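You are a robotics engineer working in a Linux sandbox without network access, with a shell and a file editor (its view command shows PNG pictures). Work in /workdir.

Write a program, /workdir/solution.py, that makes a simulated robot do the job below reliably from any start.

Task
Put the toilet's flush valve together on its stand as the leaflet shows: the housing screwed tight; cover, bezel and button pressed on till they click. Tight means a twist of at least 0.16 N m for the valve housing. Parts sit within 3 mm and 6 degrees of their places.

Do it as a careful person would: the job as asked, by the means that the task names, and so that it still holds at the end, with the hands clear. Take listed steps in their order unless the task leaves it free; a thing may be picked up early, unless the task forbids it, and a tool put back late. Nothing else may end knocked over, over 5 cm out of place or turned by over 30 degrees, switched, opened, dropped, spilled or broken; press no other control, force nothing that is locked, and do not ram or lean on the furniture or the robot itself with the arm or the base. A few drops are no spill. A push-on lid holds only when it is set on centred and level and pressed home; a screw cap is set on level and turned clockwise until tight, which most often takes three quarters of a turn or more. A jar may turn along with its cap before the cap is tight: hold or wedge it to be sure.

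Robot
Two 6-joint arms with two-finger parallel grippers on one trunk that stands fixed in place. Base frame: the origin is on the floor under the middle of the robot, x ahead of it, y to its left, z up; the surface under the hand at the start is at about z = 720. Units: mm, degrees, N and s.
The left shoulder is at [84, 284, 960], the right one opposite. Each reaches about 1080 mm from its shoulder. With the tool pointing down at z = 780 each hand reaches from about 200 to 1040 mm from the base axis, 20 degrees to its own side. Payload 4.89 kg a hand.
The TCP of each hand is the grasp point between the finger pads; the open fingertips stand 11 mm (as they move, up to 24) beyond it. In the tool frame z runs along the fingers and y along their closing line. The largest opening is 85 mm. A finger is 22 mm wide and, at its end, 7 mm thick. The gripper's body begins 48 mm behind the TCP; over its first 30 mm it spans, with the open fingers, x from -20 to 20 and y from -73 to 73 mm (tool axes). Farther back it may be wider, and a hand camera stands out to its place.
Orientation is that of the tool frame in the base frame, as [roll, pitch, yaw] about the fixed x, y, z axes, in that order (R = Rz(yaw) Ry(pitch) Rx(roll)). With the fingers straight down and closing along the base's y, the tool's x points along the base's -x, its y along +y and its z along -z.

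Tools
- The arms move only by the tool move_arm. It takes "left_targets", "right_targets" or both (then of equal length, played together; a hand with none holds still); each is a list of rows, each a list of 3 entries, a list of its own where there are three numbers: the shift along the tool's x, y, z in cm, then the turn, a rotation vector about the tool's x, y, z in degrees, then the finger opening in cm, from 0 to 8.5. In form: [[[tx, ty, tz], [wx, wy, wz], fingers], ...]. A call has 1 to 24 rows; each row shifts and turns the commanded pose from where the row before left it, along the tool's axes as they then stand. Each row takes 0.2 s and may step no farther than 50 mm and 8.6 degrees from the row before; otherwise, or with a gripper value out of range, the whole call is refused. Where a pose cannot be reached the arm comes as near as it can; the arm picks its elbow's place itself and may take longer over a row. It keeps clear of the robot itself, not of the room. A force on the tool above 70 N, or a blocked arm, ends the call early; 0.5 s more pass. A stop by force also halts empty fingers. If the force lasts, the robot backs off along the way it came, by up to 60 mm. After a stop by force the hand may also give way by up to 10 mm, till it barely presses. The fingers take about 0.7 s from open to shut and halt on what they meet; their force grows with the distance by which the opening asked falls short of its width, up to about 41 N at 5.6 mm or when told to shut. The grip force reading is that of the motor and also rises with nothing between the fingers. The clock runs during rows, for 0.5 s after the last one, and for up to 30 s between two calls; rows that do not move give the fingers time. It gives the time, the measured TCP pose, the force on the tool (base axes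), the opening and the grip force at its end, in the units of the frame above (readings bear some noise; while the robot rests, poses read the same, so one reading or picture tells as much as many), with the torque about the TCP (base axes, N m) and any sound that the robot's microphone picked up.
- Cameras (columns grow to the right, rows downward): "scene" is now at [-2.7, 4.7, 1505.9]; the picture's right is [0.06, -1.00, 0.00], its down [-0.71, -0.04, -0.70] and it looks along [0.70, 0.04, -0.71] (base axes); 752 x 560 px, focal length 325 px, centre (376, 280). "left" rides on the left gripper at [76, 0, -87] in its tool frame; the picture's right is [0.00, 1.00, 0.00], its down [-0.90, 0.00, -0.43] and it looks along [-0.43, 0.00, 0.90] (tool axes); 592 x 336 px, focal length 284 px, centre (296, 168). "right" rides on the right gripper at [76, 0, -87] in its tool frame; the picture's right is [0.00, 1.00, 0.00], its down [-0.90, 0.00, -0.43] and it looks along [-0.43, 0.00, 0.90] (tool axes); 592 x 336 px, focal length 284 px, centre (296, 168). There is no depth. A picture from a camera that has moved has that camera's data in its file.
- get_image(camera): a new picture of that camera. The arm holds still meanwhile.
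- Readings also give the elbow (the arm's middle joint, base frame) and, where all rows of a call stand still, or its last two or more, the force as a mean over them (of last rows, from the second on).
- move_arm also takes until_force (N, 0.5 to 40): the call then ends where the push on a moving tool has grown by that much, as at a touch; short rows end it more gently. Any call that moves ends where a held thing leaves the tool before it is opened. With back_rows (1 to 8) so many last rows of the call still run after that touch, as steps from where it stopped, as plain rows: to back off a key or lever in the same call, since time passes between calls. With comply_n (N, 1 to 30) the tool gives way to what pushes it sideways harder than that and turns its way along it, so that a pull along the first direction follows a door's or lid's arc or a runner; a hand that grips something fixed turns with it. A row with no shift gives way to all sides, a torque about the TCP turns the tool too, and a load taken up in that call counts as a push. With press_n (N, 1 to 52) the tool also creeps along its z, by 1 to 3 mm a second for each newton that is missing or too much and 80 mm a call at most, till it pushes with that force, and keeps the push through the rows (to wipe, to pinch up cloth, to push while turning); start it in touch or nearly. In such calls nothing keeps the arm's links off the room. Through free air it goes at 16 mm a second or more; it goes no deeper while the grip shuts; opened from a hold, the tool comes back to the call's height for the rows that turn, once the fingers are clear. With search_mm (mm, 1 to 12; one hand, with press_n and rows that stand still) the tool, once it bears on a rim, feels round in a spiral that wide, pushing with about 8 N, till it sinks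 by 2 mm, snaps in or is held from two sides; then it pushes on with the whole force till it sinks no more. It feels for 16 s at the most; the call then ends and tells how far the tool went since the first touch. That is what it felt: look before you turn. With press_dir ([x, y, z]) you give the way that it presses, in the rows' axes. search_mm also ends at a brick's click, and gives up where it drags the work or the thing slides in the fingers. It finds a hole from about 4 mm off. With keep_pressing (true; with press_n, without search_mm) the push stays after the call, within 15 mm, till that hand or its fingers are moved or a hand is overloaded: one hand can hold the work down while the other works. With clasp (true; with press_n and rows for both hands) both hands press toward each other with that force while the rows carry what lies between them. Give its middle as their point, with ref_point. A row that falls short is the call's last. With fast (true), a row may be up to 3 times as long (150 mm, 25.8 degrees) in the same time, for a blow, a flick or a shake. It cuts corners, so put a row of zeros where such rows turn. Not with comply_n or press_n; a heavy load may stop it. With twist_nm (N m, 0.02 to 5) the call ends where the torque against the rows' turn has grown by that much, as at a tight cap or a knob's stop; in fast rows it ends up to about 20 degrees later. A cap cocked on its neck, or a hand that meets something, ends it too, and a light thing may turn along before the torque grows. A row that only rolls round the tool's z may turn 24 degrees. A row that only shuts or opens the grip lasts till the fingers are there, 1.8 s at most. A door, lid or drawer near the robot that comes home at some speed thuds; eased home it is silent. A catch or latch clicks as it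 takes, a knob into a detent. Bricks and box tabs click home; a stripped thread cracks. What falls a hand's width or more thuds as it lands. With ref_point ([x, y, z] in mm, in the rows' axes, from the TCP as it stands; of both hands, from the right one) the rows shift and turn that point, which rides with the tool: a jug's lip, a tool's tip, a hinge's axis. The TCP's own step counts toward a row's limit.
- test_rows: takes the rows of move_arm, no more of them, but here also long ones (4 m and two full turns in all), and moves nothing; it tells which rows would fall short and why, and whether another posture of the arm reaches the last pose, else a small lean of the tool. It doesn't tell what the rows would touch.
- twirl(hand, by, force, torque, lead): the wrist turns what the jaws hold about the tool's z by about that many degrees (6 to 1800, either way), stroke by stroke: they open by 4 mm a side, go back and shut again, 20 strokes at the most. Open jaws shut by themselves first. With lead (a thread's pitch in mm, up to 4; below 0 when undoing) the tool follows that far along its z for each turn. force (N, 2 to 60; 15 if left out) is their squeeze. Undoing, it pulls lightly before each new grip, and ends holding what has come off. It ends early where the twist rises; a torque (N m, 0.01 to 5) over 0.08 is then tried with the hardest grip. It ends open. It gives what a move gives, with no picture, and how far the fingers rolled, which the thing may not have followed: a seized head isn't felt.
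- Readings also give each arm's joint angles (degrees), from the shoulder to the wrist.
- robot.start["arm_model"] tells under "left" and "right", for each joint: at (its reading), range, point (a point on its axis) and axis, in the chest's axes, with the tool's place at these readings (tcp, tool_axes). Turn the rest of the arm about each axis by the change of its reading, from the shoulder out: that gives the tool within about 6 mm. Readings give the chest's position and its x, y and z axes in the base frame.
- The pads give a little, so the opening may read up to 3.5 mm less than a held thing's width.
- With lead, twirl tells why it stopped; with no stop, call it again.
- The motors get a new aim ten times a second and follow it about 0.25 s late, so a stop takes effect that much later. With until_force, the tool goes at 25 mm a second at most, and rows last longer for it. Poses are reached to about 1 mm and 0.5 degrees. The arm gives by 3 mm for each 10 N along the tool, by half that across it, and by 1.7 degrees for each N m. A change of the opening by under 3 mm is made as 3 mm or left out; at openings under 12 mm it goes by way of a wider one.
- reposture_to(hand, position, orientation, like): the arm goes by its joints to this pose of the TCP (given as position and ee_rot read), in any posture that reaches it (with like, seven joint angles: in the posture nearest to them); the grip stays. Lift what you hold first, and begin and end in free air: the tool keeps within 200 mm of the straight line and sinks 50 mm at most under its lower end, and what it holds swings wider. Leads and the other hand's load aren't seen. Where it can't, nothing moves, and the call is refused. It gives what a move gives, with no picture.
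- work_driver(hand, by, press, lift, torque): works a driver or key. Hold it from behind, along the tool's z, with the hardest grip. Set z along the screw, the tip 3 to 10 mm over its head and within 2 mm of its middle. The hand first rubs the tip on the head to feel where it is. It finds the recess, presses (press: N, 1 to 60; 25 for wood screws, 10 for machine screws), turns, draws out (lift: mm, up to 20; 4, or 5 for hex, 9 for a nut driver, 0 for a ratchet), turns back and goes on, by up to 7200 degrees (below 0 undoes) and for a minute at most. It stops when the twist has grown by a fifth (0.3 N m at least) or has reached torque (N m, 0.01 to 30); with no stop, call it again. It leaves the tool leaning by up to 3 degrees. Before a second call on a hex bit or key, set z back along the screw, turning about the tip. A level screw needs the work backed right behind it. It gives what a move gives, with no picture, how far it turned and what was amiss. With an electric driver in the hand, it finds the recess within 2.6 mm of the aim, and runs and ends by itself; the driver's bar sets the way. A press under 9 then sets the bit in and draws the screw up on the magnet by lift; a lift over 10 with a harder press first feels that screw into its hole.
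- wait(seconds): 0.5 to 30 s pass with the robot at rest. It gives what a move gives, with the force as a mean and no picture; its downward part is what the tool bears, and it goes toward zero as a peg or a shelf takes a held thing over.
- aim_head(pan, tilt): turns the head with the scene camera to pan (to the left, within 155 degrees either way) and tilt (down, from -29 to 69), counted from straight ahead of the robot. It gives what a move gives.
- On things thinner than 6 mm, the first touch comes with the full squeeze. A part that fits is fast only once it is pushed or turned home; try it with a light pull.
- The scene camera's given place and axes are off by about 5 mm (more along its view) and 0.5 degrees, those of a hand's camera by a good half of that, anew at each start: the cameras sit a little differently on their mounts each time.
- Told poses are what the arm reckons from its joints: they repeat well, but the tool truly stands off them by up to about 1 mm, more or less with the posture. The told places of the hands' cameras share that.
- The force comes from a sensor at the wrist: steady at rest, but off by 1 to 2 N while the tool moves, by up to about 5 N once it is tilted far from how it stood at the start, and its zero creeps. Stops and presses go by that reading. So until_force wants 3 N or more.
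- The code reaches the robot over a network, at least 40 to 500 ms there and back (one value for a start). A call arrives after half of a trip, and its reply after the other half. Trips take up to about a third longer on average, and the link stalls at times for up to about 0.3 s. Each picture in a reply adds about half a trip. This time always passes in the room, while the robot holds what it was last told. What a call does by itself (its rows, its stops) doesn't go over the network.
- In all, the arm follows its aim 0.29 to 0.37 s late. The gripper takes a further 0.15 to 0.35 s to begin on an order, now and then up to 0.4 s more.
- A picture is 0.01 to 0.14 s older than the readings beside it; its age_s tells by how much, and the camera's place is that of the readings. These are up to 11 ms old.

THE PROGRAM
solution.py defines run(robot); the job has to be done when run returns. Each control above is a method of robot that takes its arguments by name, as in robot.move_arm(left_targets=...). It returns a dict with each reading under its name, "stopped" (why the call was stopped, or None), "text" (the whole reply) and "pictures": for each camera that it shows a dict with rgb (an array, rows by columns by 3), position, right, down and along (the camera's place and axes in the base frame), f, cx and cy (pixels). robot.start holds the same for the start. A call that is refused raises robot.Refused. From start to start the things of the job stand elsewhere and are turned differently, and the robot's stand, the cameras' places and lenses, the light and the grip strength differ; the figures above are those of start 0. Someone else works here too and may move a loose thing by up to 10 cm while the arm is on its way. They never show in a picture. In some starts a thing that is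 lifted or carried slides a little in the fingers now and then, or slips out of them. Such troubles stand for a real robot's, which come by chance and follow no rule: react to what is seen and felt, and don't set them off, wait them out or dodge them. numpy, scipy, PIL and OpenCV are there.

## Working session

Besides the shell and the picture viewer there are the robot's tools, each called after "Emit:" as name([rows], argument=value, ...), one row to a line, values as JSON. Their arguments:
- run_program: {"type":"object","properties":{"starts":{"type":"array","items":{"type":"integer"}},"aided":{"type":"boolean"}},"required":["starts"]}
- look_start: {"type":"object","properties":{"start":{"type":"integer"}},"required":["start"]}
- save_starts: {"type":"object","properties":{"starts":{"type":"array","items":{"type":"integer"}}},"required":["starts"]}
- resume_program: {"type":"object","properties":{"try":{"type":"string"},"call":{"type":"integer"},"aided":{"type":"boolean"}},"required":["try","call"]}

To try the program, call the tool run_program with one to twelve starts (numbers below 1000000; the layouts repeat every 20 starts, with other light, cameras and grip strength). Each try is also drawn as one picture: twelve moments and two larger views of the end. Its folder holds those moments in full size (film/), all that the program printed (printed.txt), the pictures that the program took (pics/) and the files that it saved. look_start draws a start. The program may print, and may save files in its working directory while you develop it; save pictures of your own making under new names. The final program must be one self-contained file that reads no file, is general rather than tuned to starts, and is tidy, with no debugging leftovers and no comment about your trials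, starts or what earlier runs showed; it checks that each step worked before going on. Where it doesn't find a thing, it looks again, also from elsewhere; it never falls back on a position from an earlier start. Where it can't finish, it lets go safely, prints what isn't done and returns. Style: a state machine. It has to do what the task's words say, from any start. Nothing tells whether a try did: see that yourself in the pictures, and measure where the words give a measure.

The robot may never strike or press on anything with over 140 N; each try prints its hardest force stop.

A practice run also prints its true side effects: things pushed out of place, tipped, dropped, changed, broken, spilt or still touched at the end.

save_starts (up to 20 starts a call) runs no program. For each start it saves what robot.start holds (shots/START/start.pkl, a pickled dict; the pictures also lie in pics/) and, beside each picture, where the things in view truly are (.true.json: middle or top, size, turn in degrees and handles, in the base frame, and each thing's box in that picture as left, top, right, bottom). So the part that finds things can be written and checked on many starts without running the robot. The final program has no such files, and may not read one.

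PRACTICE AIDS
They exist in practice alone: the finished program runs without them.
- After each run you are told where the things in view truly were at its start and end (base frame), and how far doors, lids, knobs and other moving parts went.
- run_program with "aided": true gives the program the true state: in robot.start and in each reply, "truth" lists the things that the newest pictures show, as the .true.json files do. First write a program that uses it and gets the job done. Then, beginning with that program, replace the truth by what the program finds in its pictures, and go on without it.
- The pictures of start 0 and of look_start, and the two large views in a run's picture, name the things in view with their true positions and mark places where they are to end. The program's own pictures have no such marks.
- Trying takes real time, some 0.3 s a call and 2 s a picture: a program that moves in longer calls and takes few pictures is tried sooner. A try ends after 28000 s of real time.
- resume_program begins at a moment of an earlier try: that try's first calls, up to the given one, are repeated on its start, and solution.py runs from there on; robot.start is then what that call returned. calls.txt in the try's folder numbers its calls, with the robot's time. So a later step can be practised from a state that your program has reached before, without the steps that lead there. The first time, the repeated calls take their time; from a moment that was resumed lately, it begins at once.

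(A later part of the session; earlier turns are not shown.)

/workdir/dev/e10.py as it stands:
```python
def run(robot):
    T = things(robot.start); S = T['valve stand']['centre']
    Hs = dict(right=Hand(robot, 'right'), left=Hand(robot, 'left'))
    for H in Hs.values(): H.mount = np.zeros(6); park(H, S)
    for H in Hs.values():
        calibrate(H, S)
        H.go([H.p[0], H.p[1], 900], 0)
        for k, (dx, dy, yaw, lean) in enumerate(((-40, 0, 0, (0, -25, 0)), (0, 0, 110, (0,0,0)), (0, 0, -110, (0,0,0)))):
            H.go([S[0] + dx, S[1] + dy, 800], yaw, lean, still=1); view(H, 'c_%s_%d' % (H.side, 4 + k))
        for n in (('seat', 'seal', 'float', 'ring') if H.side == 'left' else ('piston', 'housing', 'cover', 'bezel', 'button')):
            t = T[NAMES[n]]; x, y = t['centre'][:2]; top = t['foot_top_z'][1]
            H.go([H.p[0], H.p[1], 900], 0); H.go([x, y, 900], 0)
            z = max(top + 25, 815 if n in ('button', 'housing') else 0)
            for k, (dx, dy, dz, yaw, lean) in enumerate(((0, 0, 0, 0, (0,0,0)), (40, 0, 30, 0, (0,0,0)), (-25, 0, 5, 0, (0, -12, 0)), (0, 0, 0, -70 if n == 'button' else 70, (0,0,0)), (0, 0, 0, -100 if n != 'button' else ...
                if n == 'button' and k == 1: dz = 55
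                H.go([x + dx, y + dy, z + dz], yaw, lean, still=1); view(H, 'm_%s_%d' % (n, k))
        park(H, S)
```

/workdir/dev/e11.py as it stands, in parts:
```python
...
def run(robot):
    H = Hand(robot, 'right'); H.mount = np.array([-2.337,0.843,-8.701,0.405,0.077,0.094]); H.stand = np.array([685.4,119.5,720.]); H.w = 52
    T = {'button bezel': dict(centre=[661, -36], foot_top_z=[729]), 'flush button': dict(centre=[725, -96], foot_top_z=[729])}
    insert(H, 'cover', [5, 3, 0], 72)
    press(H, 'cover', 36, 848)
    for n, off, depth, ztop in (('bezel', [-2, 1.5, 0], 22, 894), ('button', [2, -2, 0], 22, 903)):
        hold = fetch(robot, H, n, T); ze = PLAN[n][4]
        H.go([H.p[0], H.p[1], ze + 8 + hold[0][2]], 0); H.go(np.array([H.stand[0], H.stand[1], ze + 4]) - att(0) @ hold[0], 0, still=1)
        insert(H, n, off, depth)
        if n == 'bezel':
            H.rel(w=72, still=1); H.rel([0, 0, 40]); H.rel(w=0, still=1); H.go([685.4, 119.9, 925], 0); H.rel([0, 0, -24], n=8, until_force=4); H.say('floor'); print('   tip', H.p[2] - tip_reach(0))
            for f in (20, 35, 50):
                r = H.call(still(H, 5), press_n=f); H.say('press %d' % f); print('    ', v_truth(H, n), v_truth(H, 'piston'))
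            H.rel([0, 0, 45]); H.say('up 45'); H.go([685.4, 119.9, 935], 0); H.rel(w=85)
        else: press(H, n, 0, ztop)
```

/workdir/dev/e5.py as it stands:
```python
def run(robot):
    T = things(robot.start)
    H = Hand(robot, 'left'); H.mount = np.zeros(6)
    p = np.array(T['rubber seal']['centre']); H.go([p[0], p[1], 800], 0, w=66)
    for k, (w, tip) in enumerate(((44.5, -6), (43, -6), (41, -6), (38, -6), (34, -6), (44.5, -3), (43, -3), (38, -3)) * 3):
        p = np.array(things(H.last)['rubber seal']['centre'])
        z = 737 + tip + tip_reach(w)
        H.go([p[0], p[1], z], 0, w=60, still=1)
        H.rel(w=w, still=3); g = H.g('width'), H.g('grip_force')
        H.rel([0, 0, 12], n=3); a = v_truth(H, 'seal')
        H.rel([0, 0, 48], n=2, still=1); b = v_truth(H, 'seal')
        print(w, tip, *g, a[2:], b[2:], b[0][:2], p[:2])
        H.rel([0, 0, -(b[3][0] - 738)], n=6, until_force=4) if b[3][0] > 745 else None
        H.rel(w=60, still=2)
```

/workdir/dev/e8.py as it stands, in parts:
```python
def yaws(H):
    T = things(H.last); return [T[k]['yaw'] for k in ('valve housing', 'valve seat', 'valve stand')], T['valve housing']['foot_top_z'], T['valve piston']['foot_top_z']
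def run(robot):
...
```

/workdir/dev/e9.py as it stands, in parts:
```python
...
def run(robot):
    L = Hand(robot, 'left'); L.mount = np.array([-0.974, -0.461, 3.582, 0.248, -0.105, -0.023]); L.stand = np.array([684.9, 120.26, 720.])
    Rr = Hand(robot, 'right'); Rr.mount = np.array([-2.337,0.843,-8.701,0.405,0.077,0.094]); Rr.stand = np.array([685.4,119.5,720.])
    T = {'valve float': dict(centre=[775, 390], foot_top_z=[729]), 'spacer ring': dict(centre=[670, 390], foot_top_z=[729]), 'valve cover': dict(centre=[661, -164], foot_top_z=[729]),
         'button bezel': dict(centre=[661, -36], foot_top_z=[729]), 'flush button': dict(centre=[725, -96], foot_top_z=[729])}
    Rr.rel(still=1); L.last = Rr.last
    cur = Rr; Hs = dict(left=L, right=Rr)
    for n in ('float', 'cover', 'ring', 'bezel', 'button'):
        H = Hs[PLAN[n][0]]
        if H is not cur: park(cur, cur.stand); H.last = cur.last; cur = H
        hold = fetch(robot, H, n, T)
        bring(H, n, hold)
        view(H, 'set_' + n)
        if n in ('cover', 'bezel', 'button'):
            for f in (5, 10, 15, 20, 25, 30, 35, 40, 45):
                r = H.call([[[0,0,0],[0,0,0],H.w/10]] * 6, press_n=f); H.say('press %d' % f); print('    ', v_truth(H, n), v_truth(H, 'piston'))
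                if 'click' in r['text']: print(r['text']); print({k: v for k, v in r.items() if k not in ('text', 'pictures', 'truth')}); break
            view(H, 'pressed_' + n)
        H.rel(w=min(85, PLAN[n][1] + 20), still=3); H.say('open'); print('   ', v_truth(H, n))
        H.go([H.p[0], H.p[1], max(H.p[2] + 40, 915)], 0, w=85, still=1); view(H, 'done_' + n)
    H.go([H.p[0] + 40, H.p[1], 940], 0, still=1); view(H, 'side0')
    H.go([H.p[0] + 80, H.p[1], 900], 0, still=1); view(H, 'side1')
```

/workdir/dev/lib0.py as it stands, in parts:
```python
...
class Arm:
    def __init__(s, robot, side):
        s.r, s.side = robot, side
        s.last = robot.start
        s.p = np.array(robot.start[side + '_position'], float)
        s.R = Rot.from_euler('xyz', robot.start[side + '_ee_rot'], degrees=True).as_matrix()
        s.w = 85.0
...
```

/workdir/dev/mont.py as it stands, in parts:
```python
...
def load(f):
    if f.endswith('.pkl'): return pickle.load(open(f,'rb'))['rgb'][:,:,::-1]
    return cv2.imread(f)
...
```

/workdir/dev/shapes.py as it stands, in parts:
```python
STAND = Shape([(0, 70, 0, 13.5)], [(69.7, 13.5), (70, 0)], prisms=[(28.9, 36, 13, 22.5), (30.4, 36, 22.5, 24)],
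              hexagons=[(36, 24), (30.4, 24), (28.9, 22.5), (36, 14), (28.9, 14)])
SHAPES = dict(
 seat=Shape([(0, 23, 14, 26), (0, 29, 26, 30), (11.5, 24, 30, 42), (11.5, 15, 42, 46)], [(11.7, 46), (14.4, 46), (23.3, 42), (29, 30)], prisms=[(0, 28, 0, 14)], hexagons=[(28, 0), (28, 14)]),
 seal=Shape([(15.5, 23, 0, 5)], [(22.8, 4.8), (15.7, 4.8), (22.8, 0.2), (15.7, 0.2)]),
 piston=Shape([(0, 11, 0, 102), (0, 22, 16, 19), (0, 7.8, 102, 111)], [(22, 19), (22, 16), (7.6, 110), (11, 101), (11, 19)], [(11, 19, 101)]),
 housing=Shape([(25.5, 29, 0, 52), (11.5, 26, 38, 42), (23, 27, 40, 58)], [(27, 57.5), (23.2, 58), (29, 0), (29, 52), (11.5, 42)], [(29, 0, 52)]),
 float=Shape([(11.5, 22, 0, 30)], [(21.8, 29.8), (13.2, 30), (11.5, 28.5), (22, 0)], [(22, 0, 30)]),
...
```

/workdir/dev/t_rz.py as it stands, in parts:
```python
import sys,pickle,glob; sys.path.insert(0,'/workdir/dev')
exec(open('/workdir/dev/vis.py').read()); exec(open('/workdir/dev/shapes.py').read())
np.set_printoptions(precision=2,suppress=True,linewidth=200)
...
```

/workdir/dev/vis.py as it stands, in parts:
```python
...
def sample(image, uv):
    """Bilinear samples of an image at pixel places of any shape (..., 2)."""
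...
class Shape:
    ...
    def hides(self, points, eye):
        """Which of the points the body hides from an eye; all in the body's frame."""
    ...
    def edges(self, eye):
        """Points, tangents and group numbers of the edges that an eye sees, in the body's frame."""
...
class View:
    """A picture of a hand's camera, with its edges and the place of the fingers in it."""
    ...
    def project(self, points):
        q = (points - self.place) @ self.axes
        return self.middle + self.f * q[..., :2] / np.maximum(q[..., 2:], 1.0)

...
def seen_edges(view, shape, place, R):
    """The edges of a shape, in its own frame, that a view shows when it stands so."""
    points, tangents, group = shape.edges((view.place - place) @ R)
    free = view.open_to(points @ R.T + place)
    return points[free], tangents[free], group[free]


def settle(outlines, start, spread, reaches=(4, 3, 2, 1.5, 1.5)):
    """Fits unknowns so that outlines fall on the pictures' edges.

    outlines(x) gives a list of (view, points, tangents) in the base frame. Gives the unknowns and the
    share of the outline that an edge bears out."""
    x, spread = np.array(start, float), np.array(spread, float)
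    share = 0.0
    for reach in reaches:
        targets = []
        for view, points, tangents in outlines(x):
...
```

```bash
cd /workdir; sed 's/stopped in row \([0-9]*\) (right hand): the force on the tool changed.*/touch row \1/' runs/017_start0/printed.txt | cut -c1-520
```

```text
 258.0 offset p [690.3 122.6 910. ] yaw -0.2 lean [-0.1  0.1] F [-0.1 -0.5  0.3] T [ 0.06 -0.02  0.01] w 60.0 gf 39.9 {}
 263.2 touch p [689.9 122.5 850.3] yaw -0.2 lean [-0.1  0.1] F [-0.9 -0.5  1. ] T [ 0.03 -0.03  0.  ] w 60.0 gf 40.1 {'stopped': "touch row 23
     []
 280.5 search p [682.3 122.5 845.2] yaw -1.0 lean [-0.92 -1.28] F [ 4.7 -4.3 10.8] T [-0.08 -0.2  -0.02] w 60.0 gf 40.1 {'the right tool went since the first touch': [-7.6, 0.3, -4.5]}
     []
['the right tool went since the first touch: [-7.6, 0.3, -4.5]']
 281.8 still p [682.1 122.6 845.2] yaw -0.9 lean [-0.92 -1.29] F [ 4.7 -4.2 10.9] T [-0.09 -0.14 -0.01] w 60.0 gf 40.8 {}
 283.0 touch p [683.  122.3 845.4] yaw -1.0 lean [-0.83 -1.49] F [ 1.3 -1.9  3.4] T [ 0.04 -0.03  0.  ] w 60.0 gf 40.0 {'stopped': "touch row 3
     []
 284.5 open p [683.1 122.1 844. ] yaw -1.0 lean [-0.83 -1.49] F [ 0.5 -0.5  0.8] T [0.09 0.07 0.  ] w 80.0 gf 0.1 {}
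 288.2 ready p [685.7 119.9 878.9] yaw 0.1 lean [0.1 0.2] F [ 0.2 -0.1  0.8] T [0.03 0.03 0.01] w 35.5 gf 0.0 {}
     []
 290.3 touch p [686.  120.2 870.1] yaw 0.1 lean [0.1 0.1] F [-0.2 -0.5  1.3] T [ 0.05 -0.02  0.02] w 35.5 gf 0.0 {'stopped': "touch row 7
   tip 846.8283196240027 []
 292.0 press 20 p [685.9 120.3 868.7] yaw 0.1 lean [0. 0.] F [-2.  -2.3 18.2] T [-0.14  0.22  0.01] w 36.5 gf 2.4 {'heard': 'snap'}
     [] [[685.0, 121.0, 821.0], -101.0, 1, [765.0, 877.0]]
 294.3 press 35 p [686.3 120.8 868.7] yaw 0.1 lean [-0.1 -0. ] F [-2.5 -3.5 34.9] T [-0.17  0.31  0.01] w 35.2 gf 11.7 {}
     [] [[686.0, 121.0, 821.0], -101.0, 1, [765.0, 877.0]]
 296.1 press 50 p [687.1 120.9 868.6] yaw 0.1 lean [ 0.  -0.1] F [-5.3 -3.8 50.5] T [-0.26  0.46 -0.01] w 35.2 gf 11.9 {}
     [] [[686.0, 121.0, 821.0], -101.0, 1, [765.0, 877.0]]
 297.7 wait p [687.2 120.9 868.6] yaw 0.1 lean [ 0.  -0.1] F [-4.9 -3.9 50.5] T [-0.23  0.49 -0.03] w 35.2 gf 12.3 {}
 299.0 still p [687.2 120.9 868.6] yaw -0.0 lean [ 0.  -0.1] F [-4.9 -3.7 50.6] T [-0.25  0.47 -0.06] w 35.2 gf 11.9 {}
 299.9 up 6 p [686.7 121.3 868.8] yaw 0.0 lean [ 0.2 -0.4] F [-2.7 -1.9 39.1] T [-0.18  0.31 -0.03] w 33.6 gf 5.9 {}
 300.8 up 6 p [686.8 121.4 868.9] yaw 0.0 lean [ 0.2 -0.3] F [-1.9 -0.6 29.5] T [-0.06  0.2  -0.02] w 33.3 gf 3.6 {}
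 301.7 up 6 p [686.6 121.4 869.1] yaw 0.0 lean [ 0.1 -0.2] F [-0.4  0.8 18.7] T [ 0.01  0.09 -0.01] w 32.8 gf 2.9 {}
 302.6 up 12 p [685.2 119.9 871.4] yaw 0.0 lean [0.1 0. ] F [1.  0.  0.4] T [0.01 0.15 0.  ] w 35.5 gf 0.0 {'stopped': 'stopped in row 1 (right hand): the held thing left the tool; the commanded pose is now the measured one', 'stopped in row 1 (right hand)': 'the held thing left the tool; the commanded pose is now the measured one'}
 304.0 touch p [685.3 120.1 868.7] yaw 0.0 lean [0. 0.] F [0.1 0.  1.5] T [0.02 0.   0.  ] w 36.5 gf 0.1 {'stopped': "touch row 4
   tip 845.5403958010829 []
bezel seen [660.83 -36.34 729.  ] [-0.17 -0.34 -0.  ] 0.6518218623481782
 312.0 down p [660.1 -37.3 763.1] yaw -0.0 lean [-0.2  0. ] F [0.8 0.  1.1] T [0.   0.11 0.01] w 72.3 gf 0.1 {}
 314.3 grip p [661.1 -37.2 763.2] yaw 0.0 lean [0.3 0. ] F [ 0.1 -0.1  0.7] T [0.03 0.01 0.01] w 52.0 gf 40.0 {}
bezel gripped [-1.05 -0.79 34.78] 0.7363636363636363
 318.7 offset p [683.  121.4 917.5] yaw 0.0 lean [-0.1  0.1] F [ 0.2 -0.7  0.4] T [ 0.11  0.02 -0.01] w 52.0 gf 40.1 {}
 321.1 touch p [683.9 121.2 902.1] yaw -0.0 lean [-0.1 -0.1] F [ 0.  -0.7  1.6] T [ 0.1  -0.02  0.01] w 52.0 gf 40.1 {'stopped': "touch row 8
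     [[684.0, 121.0, 881.0], -90.0, 1, [868.0, 894.0]]
 338.4 search p [682.8 126.1 902. ] yaw -0.0 lean [-0.5 -0.2] F [ 0.3 -3.9  8.5] T [-0.15  0.   -0.01] w 52.0 gf 39.3 {'the right tool went since the first touch': [-0.4, 5.1, 0.1]}
     [[683.0, 126.0, 881.0], -90.0, 1, [867.0, 895.0]]
['the right tool went since the first touch: [-0.4, 5.1, 0.1]']
 339.7 still p [683.1 125.9 901.8] yaw -0.0 lean [-0.5 -0.2] F [ 0.4 -3.9  8.5] T [-0.14 -0.01  0.01] w 52.0 gf 40.5 {}
 341.0 touch p [683.  125.7 902. ] yaw -0.1 lean [-0.5 -0.3] F [ 0.9 -1.5  2.2] T [-0.05  0.07  0.01] w 52.0 gf 39.8 {'stopped': "touch row 3
     [[683.0, 126.0, 881.0], -90.0, 1, [867.0, 895.0]]
 348.5 floor p [686.  119.9 906.9] yaw -0.1 lean [-0.  -0.2] F [-0.2 -0.6  1.4] T [ 0.08 -0.01  0.01] w 0.0 gf 31.2 {'stopped': "touch row 8
   tip 882.5652700630476
 350.2 press 20 p [686.1 120.4 906.2] yaw -0.1 lean [ 0.3 -0.5] F [-0.2 -0.5 20.4] T [0.1  0.06 0.01] w 0.0 gf 30.8 {}
     [[685.0, 121.0, 880.0], -98.0, 0, [867.0, 893.0]] [[685.0, 121.0, 820.0], -96.0, 0, [765.0, 876.0]]
 351.9 press 35 p [686.4 120.6 905. ] yaw -0.1 lean [ 0.5 -0.7] F [-1.1 -1.3 34.5] T [0.03 0.24 0.02] w 0.0 gf 30.7 {'heard': 'snap'}
     [[685.0, 121.0, 879.0], -98.0, 0, [866.0, 892.0]] [[685.0, 121.0, 820.0], -96.0, 0, [765.0, 876.0]]
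 353.6 press 50 p [686.8 120.9 904.8] yaw -0.1 lean [ 0.6 -0.7] F [-3.2 -3.5 50.6] T [0.01 0.43 0.02] w 0.0 gf 30.8 {}
     [[686.0, 122.0, 879.0], -98.0, 0, [866.0, 892.0]] [[686.0, 122.0, 820.0], -96.0, 0, [764.0, 876.0]]
 354.5 up 45 p [685.6 120.5 921.6] yaw -0.1 lean [-0.1  0. ] F [0.  0.2 0.6] T [-0.03  0.   -0.02] w 0.0 gf 30.0 {}
button seen [725.32 -96.55 729.  ] [ 0.32 -0.55 -0.  ] 0.7391304347826086
 362.8 down p [725.3 -96.5 763.7] yaw -0.2 lean [-0.2  0.1] F [ 0.7 -0.7  0.5] T [ 0.09  0.09 -0.01] w 60.5 gf 0.0 {}
 365.1 grip p [725.2 -96.6 763.9] yaw 0.2 lean [ 0.2 -0.3] F [ 0.4 -0.6  3.3] T [-0.01  0.1   0.01] w 40.0 gf 39.8 {}
button gripped [-0.29 -0.31 35.05] 0.7622377622377622
 369.9 offset p [686.  117.7 935. ] yaw 0.2 lean [ 0.  -0.2] F [ 0.2 -0.1  0.3] T [0.   0.03 0.01] w 40.0 gf 40.2 {}
 371.7 touch p [686.2 117.8 926.9] yaw 0.2 lean [ 0.  -0.2] F [0.5 0.1 1.6] T [-0.03  0.08  0.  ] w 40.0 gf 39.7 {'stopped': "touch row 6
     [[686.0, 118.0, 902.0], -90.0, 0, [892.0, 911.0]]
 389.0 search p [686.2 126.5 926.1] yaw -0.2 lean [ 0.9 -0.4] F [ 1.1 -1.4  8. ] T [ 0.18 -0.07  0.01] w 40.0 gf 40.0 {'the right tool went since the first touch': [-0.2, 9.0, -0.8]}
     [[686.0, 127.0, 901.0], -90.0, 3, [890.0, 912.0]]
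['the right tool went since the first touch: [-0.2, 9.0, -0.8]']
 390.3 still p [686.1 126.6 926.1] yaw -0.2 lean [ 1.  -0.4] F [ 0.9 -0.9  8. ] T [ 0.16 -0.02  0.  ] w 40.0 gf 39.8 {}
 391.6 touch p [685.4 126.2 926. ] yaw -0.2 lean [ 0.9 -0.2] F [ 0.6 -1.1  2.4] T [0.11 0.03 0.  ] w 40.0 gf 40.1 {'stopped': "touch row 3
     [[686.0, 127.0, 901.0], -90.0, 3, [890.0, 912.0]]
 393.3 open p [684.9 126.2 925.6] yaw -0.2 lean [ 0.9 -0.2] F [ 1.  -0.3  1. ] T [0.04 0.15 0.01] w 60.5 gf 0.1 {}
 397.2 ready p [685.  120.3 935.2] yaw -0.2 lean [-0.1  0.2] F [0.8 0.  0.5] T [0.02 0.11 0.01] w 0.0 gf 33.2 {}
     [[685.0, 121.0, 893.0], -94.0, 0, [883.0, 902.0]]
 399.3 touch p [685.  120.3 926. ] yaw -0.2 lean [-0.1  0.2] F [0.6 0.2 1.4] T [-0.01  0.08  0.01] w 0.0 gf 30.9 {'stopped': "touch row 7
   tip 901.6652700630477 [[685.0, 121.0, 893.0], -94.0, 0, [883.0, 902.0]]
 401.0 press 20 p [685.3 120.4 925.5] yaw -0.2 lean [ 0.1 -0.1] F [-0.4 -0.7 20.4] T [0.03 0.15 0.02] w 0.0 gf 30.9 {}
     [[685.0, 121.0, 893.0], -94.0, 0, [883.0, 902.0]] [[685.0, 120.0, 820.0], -94.0, 0, [765.0, 876.0]]
 402.7 press 35 p [685.6 120.5 924.1] yaw -0.2 lean [ 0.3 -0.2] F [-1.6 -1.5 34.4] T [-0.04  0.3   0.01] w 0.0 gf 30.6 {'heard': 'snap'}
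     [[685.0, 121.0, 891.0], -94.0, 0, [882.0, 901.0]] [[685.0, 121.0, 820.0], -94.0, 0, [765.0, 876.0]]
 404.4 press 50 p [686.2 120.8 924.2] yaw -0.2 lean [ 0.4 -0.3] F [-3.1 -3.3 50.2] T [-0.03  0.46  0.01] w 0.0 gf 30.9 {}
     [[686.0, 122.0, 891.0], -94.0, 0, [882.0, 901.0]] [[686.0, 121.0, 820.0], -94.0, 0, [764.0, 876.0]]
 406.0 wait p [686.4 120.9 924.2] yaw -0.2 lean [ 0.4 -0.4] F [-2.9 -2.8 49.8] T [-0.05  0.41  0.01] w 0.0 gf 30.9 {}
 407.3 still p [686.4 121.  924.2] yaw -0.2 lean [ 0.5 -0.4] F [-2.2 -2.6 49.9] T [-0.04  0.46  0.01] w 0.0 gf 30.5 {}
 408.2 up 6 p [685.9 120.9 924.3] yaw -0.2 lean [ 0.4 -0.5] F [-0.7 -1.4 39.4] T [-0.05  0.37 -0.01] w 0.0 gf 31.3 {}
 409.1 up 6 p [686.1 120.8 924.4] yaw -0.2 lean [ 0.3 -0.4] F [-0.4 -1.4 28.7] T [ 0.03  0.29 -0.01] w 0.0 gf 30.9 {}
 410.0 up 6 p [686.  120.5 924.5] yaw -0.2 lean [ 0.2 -0.3] F [ 0.2 -0.1 18. ] T [0.02 0.15 0.  ] w 0.0 gf 30.9 {}
 411.1 up 12 p [684.7 120.5 925.9] yaw -0.2 lean [-0.1  0.1] F [ 1.  -0.5  1. ] T [0.08 0.14 0.  ] w 0.0 gf 33.4 {}
 412.4 touch p [685.1 120.4 924.9] yaw -0.2 lean [-0.1  0.1] F [ 0.3 -0.3  1.4] T [0.04 0.07 0.  ] w 0.0 gf 31.3 {'stopped': "touch row 4
   tip 900.5652700630476 [[686.0, 121.0, 892.0], -94.0, 0, [882.0, 901.0]]
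```

```bash
cd /workdir; cat > dev/t_col.py <<'EOF'
import sys,pickle,glob,json
exec(open('/workdir/dev/vis.py').read()); exec(open('/workdir/dev/shapes.py').read())
from scipy.spatial.transform import Rotation
np.set_printoptions(precision=2,suppress=True,linewidth=200)
NAMES = dict(stand='valve stand',seat='valve seat', seal='rubber seal', piston='valve piston', housing='valve housing', float='valve float', cover='valve cover', ring='spacer ring', bezel='button bezel', button='flush button')
SH=dict(SHAPES,stand=STAND)
TOP=dict(stand=(55,14),seat=(19,42.4),seal=(19,5),piston=(17,19),housing=(17,44),float=(17.5,30),cover=(21,30),ring=(15.4,12),bezel=(8,17),button=(14,19))
WALL=dict(seat=(29,7),piston=(11,60),housing=(29,38),float=(22,15),cover=(30,15),ring=(19,6),bezel=(26,19),button=(20,10))
res={}
for i in range(20):
    s=pickle.load(open(f'/workdir/shots/{i}/start.pkl','rb'))
    for side in('left','right'):
        P=s['pictures'][side]; R=Rotation.from_euler('xyz',s[side+'_ee_rot'],degrees=True).as_matrix()
        v=View(P,np.array(s[side+'_position']),R,85.)
        T={t['name']:t for t in json.load(open(f'/workdir/shots/{i}/pics/000_{side}.true.json'))['things']}
        mat=np.median(v.colour[20:110,150:450].reshape(-1,3),0); mat2=np.median(v.colour.reshape(-1,3),0)
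        L=np.log((v.colour+4)/(mat+4)); F=np.dstack([L[...,0]-L[...,1],L[...,2]-L[...,1],L.mean(2)])
        res.setdefault('matabs',[]).append(np.r_[np.log(mat[0]/mat[1]),np.log(mat[2]/mat[1]),mat[1]][None])
        res.setdefault('mat',[]).append(F[20:110:9,150:450:15].reshape(-1,3))
        for n in NAMES:
            if NAMES[n] not in T: continue
            t=T[NAMES[n]]; p0=np.array(t['centre'][:2]+[t['foot_top_z'][0]])
            p,tt,g=seen_edges(v,SH[n],p0,np.eye(3))
            if len(p)<.9*len(SH[n].edges(v.place-p0)[0]): continue
            x,sh=settle(lambda x:[(v,p+p0+[x[0],x[1],0],tt)],np.zeros(2),[5,5],(6,4,3,2,1.5)); p0=p0+[x[0],x[1],0]
            res.setdefault('share_'+n,[]).append(np.array([[sh,x[0],x[1]]]))
            a=np.linspace(0,6.28,24)
            for tag,D in(('',TOP),('_wall',WALL)):
                if n not in D: continue
                q=np.c_[D[n][0]*np.cos(a),D[n][0]*np.sin(a),0*a+D[n][1]]; ok=~SH[n].hides(q,v.place-p0)
                if tag: ok&=((v.place-p0)[:2]@q[:,:2].T)>0.6*D[n][0]*np.linalg.norm((v.place-p0)[:2])
                if ok.any(): res.setdefault(n+tag,[]).append(sample(F,v.project(q[ok]+p0)))
            if n in('seat','cover'):
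                q=np.c_[45*np.cos(a),45*np.sin(a),0*a]; q=q[(q[:,0]<-20) if n=='seat' else (q[:,0]>35)]; res.setdefault('wood',[]).append(sample(F,v.project(q+p0)))
for k in sorted(res):
    A=np.vstack(res[k]); print('%-14s'%k,len(res[k]),*[np.quantile(A[:,j],[.02,.15,.5,.85,.98]) for j in range(3)])
EOF
python3 dev/t_col.py
```

```text
bezel          22 [0.19 0.26 0.28 0.3  0.32] [-0.01  0.    0.04  0.08  0.12] [-0.55 -0.46 -0.35 -0.21 -0.01]
bezel_wall     22 [-0.06  0.3   0.41  0.43  0.44] [-0.23 -0.19 -0.16 -0.07  0.  ] [-0.54 -0.37 -0.18 -0.07  0.03]
button         22 [0.18 0.23 0.27 0.29 0.31] [-0.01  0.01  0.06  0.13  0.17] [-0.29 -0.24  0.    0.4   0.76]
button_wall    22 [0.34 0.41 0.44 0.46 0.47] [-0.26 -0.24 -0.22 -0.16 -0.02] [-0.52 -0.43 -0.29 -0.17 -0.05]
cover          18 [0.17 0.18 0.19 0.2  0.21] [0.14 0.15 0.16 0.17 0.19] [0.04 0.19 0.26 0.32 0.34]
cover_wall     18 [0.16 0.2  0.25 0.3  0.33] [-0.04 -0.01  0.04  0.08  0.1 ] [-1.09 -0.75 -0.45 -0.17  0.12]
float          21 [-0.42 -0.33 -0.27 -0.17 -0.09] [0.49 0.55 0.59 0.63 0.65] [-0.31 -0.25 -0.1   0.1   0.18]
float_wall     21 [-0.28 -0.19 -0.05  0.09  0.18] [0.31 0.39 0.48 0.53 0.6 ] [-1.31 -1.14 -0.88 -0.5  -0.33]
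housing        20 [0.16 0.21 0.22 0.23 0.25] [0.07 0.09 0.1  0.12 0.14] [-0.23  0.12  0.31  0.51  0.68]
housing_wall   20 [0.22 0.25 0.28 0.3  0.31] [-0.02 -0.    0.02  0.05  0.06] [-0.14 -0.02  0.16  0.29  0.36]
mat            40 [-0.06 -0.02  0.    0.03  0.41] [-0.15 -0.01  0.    0.02  0.09] [-0.29 -0.09  0.    0.06  0.31]
matabs         40 [-0.24 -0.21 -0.17 -0.13 -0.05] [-0.3  -0.25 -0.21 -0.16 -0.14] [100.35 108.93 121.84 138.99 150.64]
piston         14 [0.16 0.19 0.22 0.23 0.24] [0.07 0.09 0.1  0.12 0.15] [0.43 0.52 0.61 0.7  0.76]
piston_wall    14 [0.16 0.22 0.25 0.26 0.27] [0.02 0.04 0.06 0.08 0.13] [0.16 0.23 0.31 0.42 0.63]
ring           20 [-0.53 -0.48 -0.41 -0.33  0.21] [-0.44 -0.42 -0.38 -0.31 -0.22] [-0.41 -0.28 -0.08  0.09  0.16]
ring_wall      20 [-0.25 -0.08  0.    0.06  0.19] [-0.74 -0.54 -0.36 -0.27 -0.16] [-1.27 -0.87 -0.3  -0.06  0.15]
seal           29 [0.46 0.98 1.04 1.09 1.17] [-0.18 -0.06 -0.01  0.04  0.07] [-0.4  -0.24 -0.14 -0.07  0.1 ]
seat           25 [0.08 0.17 0.18 0.19 0.21] [0.12 0.15 0.16 0.19 0.22] [-0.08  0.1   0.22  0.31  0.39]
seat_wall      25 [0.21 0.25 0.32 0.35 0.37] [-0.04 -0.01  0.02  0.08  0.12] [-0.95 -0.71 -0.47 -0.22 -0.06]
share_bezel    22 [0.45 0.51 0.61 0.7  0.75] [-5.75 -2.14 -0.56  1.79  2.75] [-2.87 -2.23 -0.12  1.43  3.24]
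share_button   22 [0.47 0.65 0.72 0.8  0.85] [-6.97 -5.08 -0.89  2.22  4.01] [-4.   -2.04  0.42  1.69  3.26]
share_cover    18 [0.81 0.88 0.93 0.95 0.98] [-5.62 -3.91  0.16  2.39  4.58] [-3.37 -0.92  0.57  2.45  4.04]
share_float    21 [0.66 0.75 0.85 0.89 0.92] [-4.8  -1.67 -0.03  1.3   3.28] [-5.39 -1.99  0.37  2.03  4.53]
share_housing  20 [0.63 0.69 0.78 0.84 0.89] [-6.58 -6.16  0.27  2.33  5.35] [-4.11 -2.79  0.13  2.53  4.25]
share_piston   14 [0.71 0.8  0.86 0.9  0.93] [-6.06 -2.88  0.76  1.88  3.69] [-4.54 -3.04  0.57  1.46  2.87]
share_ring     20 [0.51 0.86 0.93 0.95 0.98] [-4.4  -2.24 -0.44  1.53  2.28] [-3.23 -0.96  0.89  1.86  4.22]
share_seal     29 [0.38 0.71 0.85 0.91 0.93] [-5.5  -3.07  0.08  1.25  2.78] [-5.45 -2.93  0.14  1.94  3.85]
share_seat     25 [0.44 0.6  0.68 0.75 0.78] [-7.13 -3.51 -0.33  1.25  2.3 ] [-5.88 -3.96  0.2   1.27  4.57]
share_stand    31 [0.63 0.75 0.81 0.87 0.9 ] [-5.61 -2.67  0.67  2.41  4.63] [-5.31 -1.96 -0.16  2.16  3.45]
stand          31 [-0.08 -0.04 -0.    0.07  0.11] [0.28 0.3  0.35 0.37 0.39] [-0.32 -0.23 -0.14  0.01  0.17]
wood           43 [0.2  0.31 0.4  0.44 0.46] [-0.23 -0.2  -0.14 -0.01  0.14] [-0.41 -0.12  0.15  0.24  0.3 ]
```

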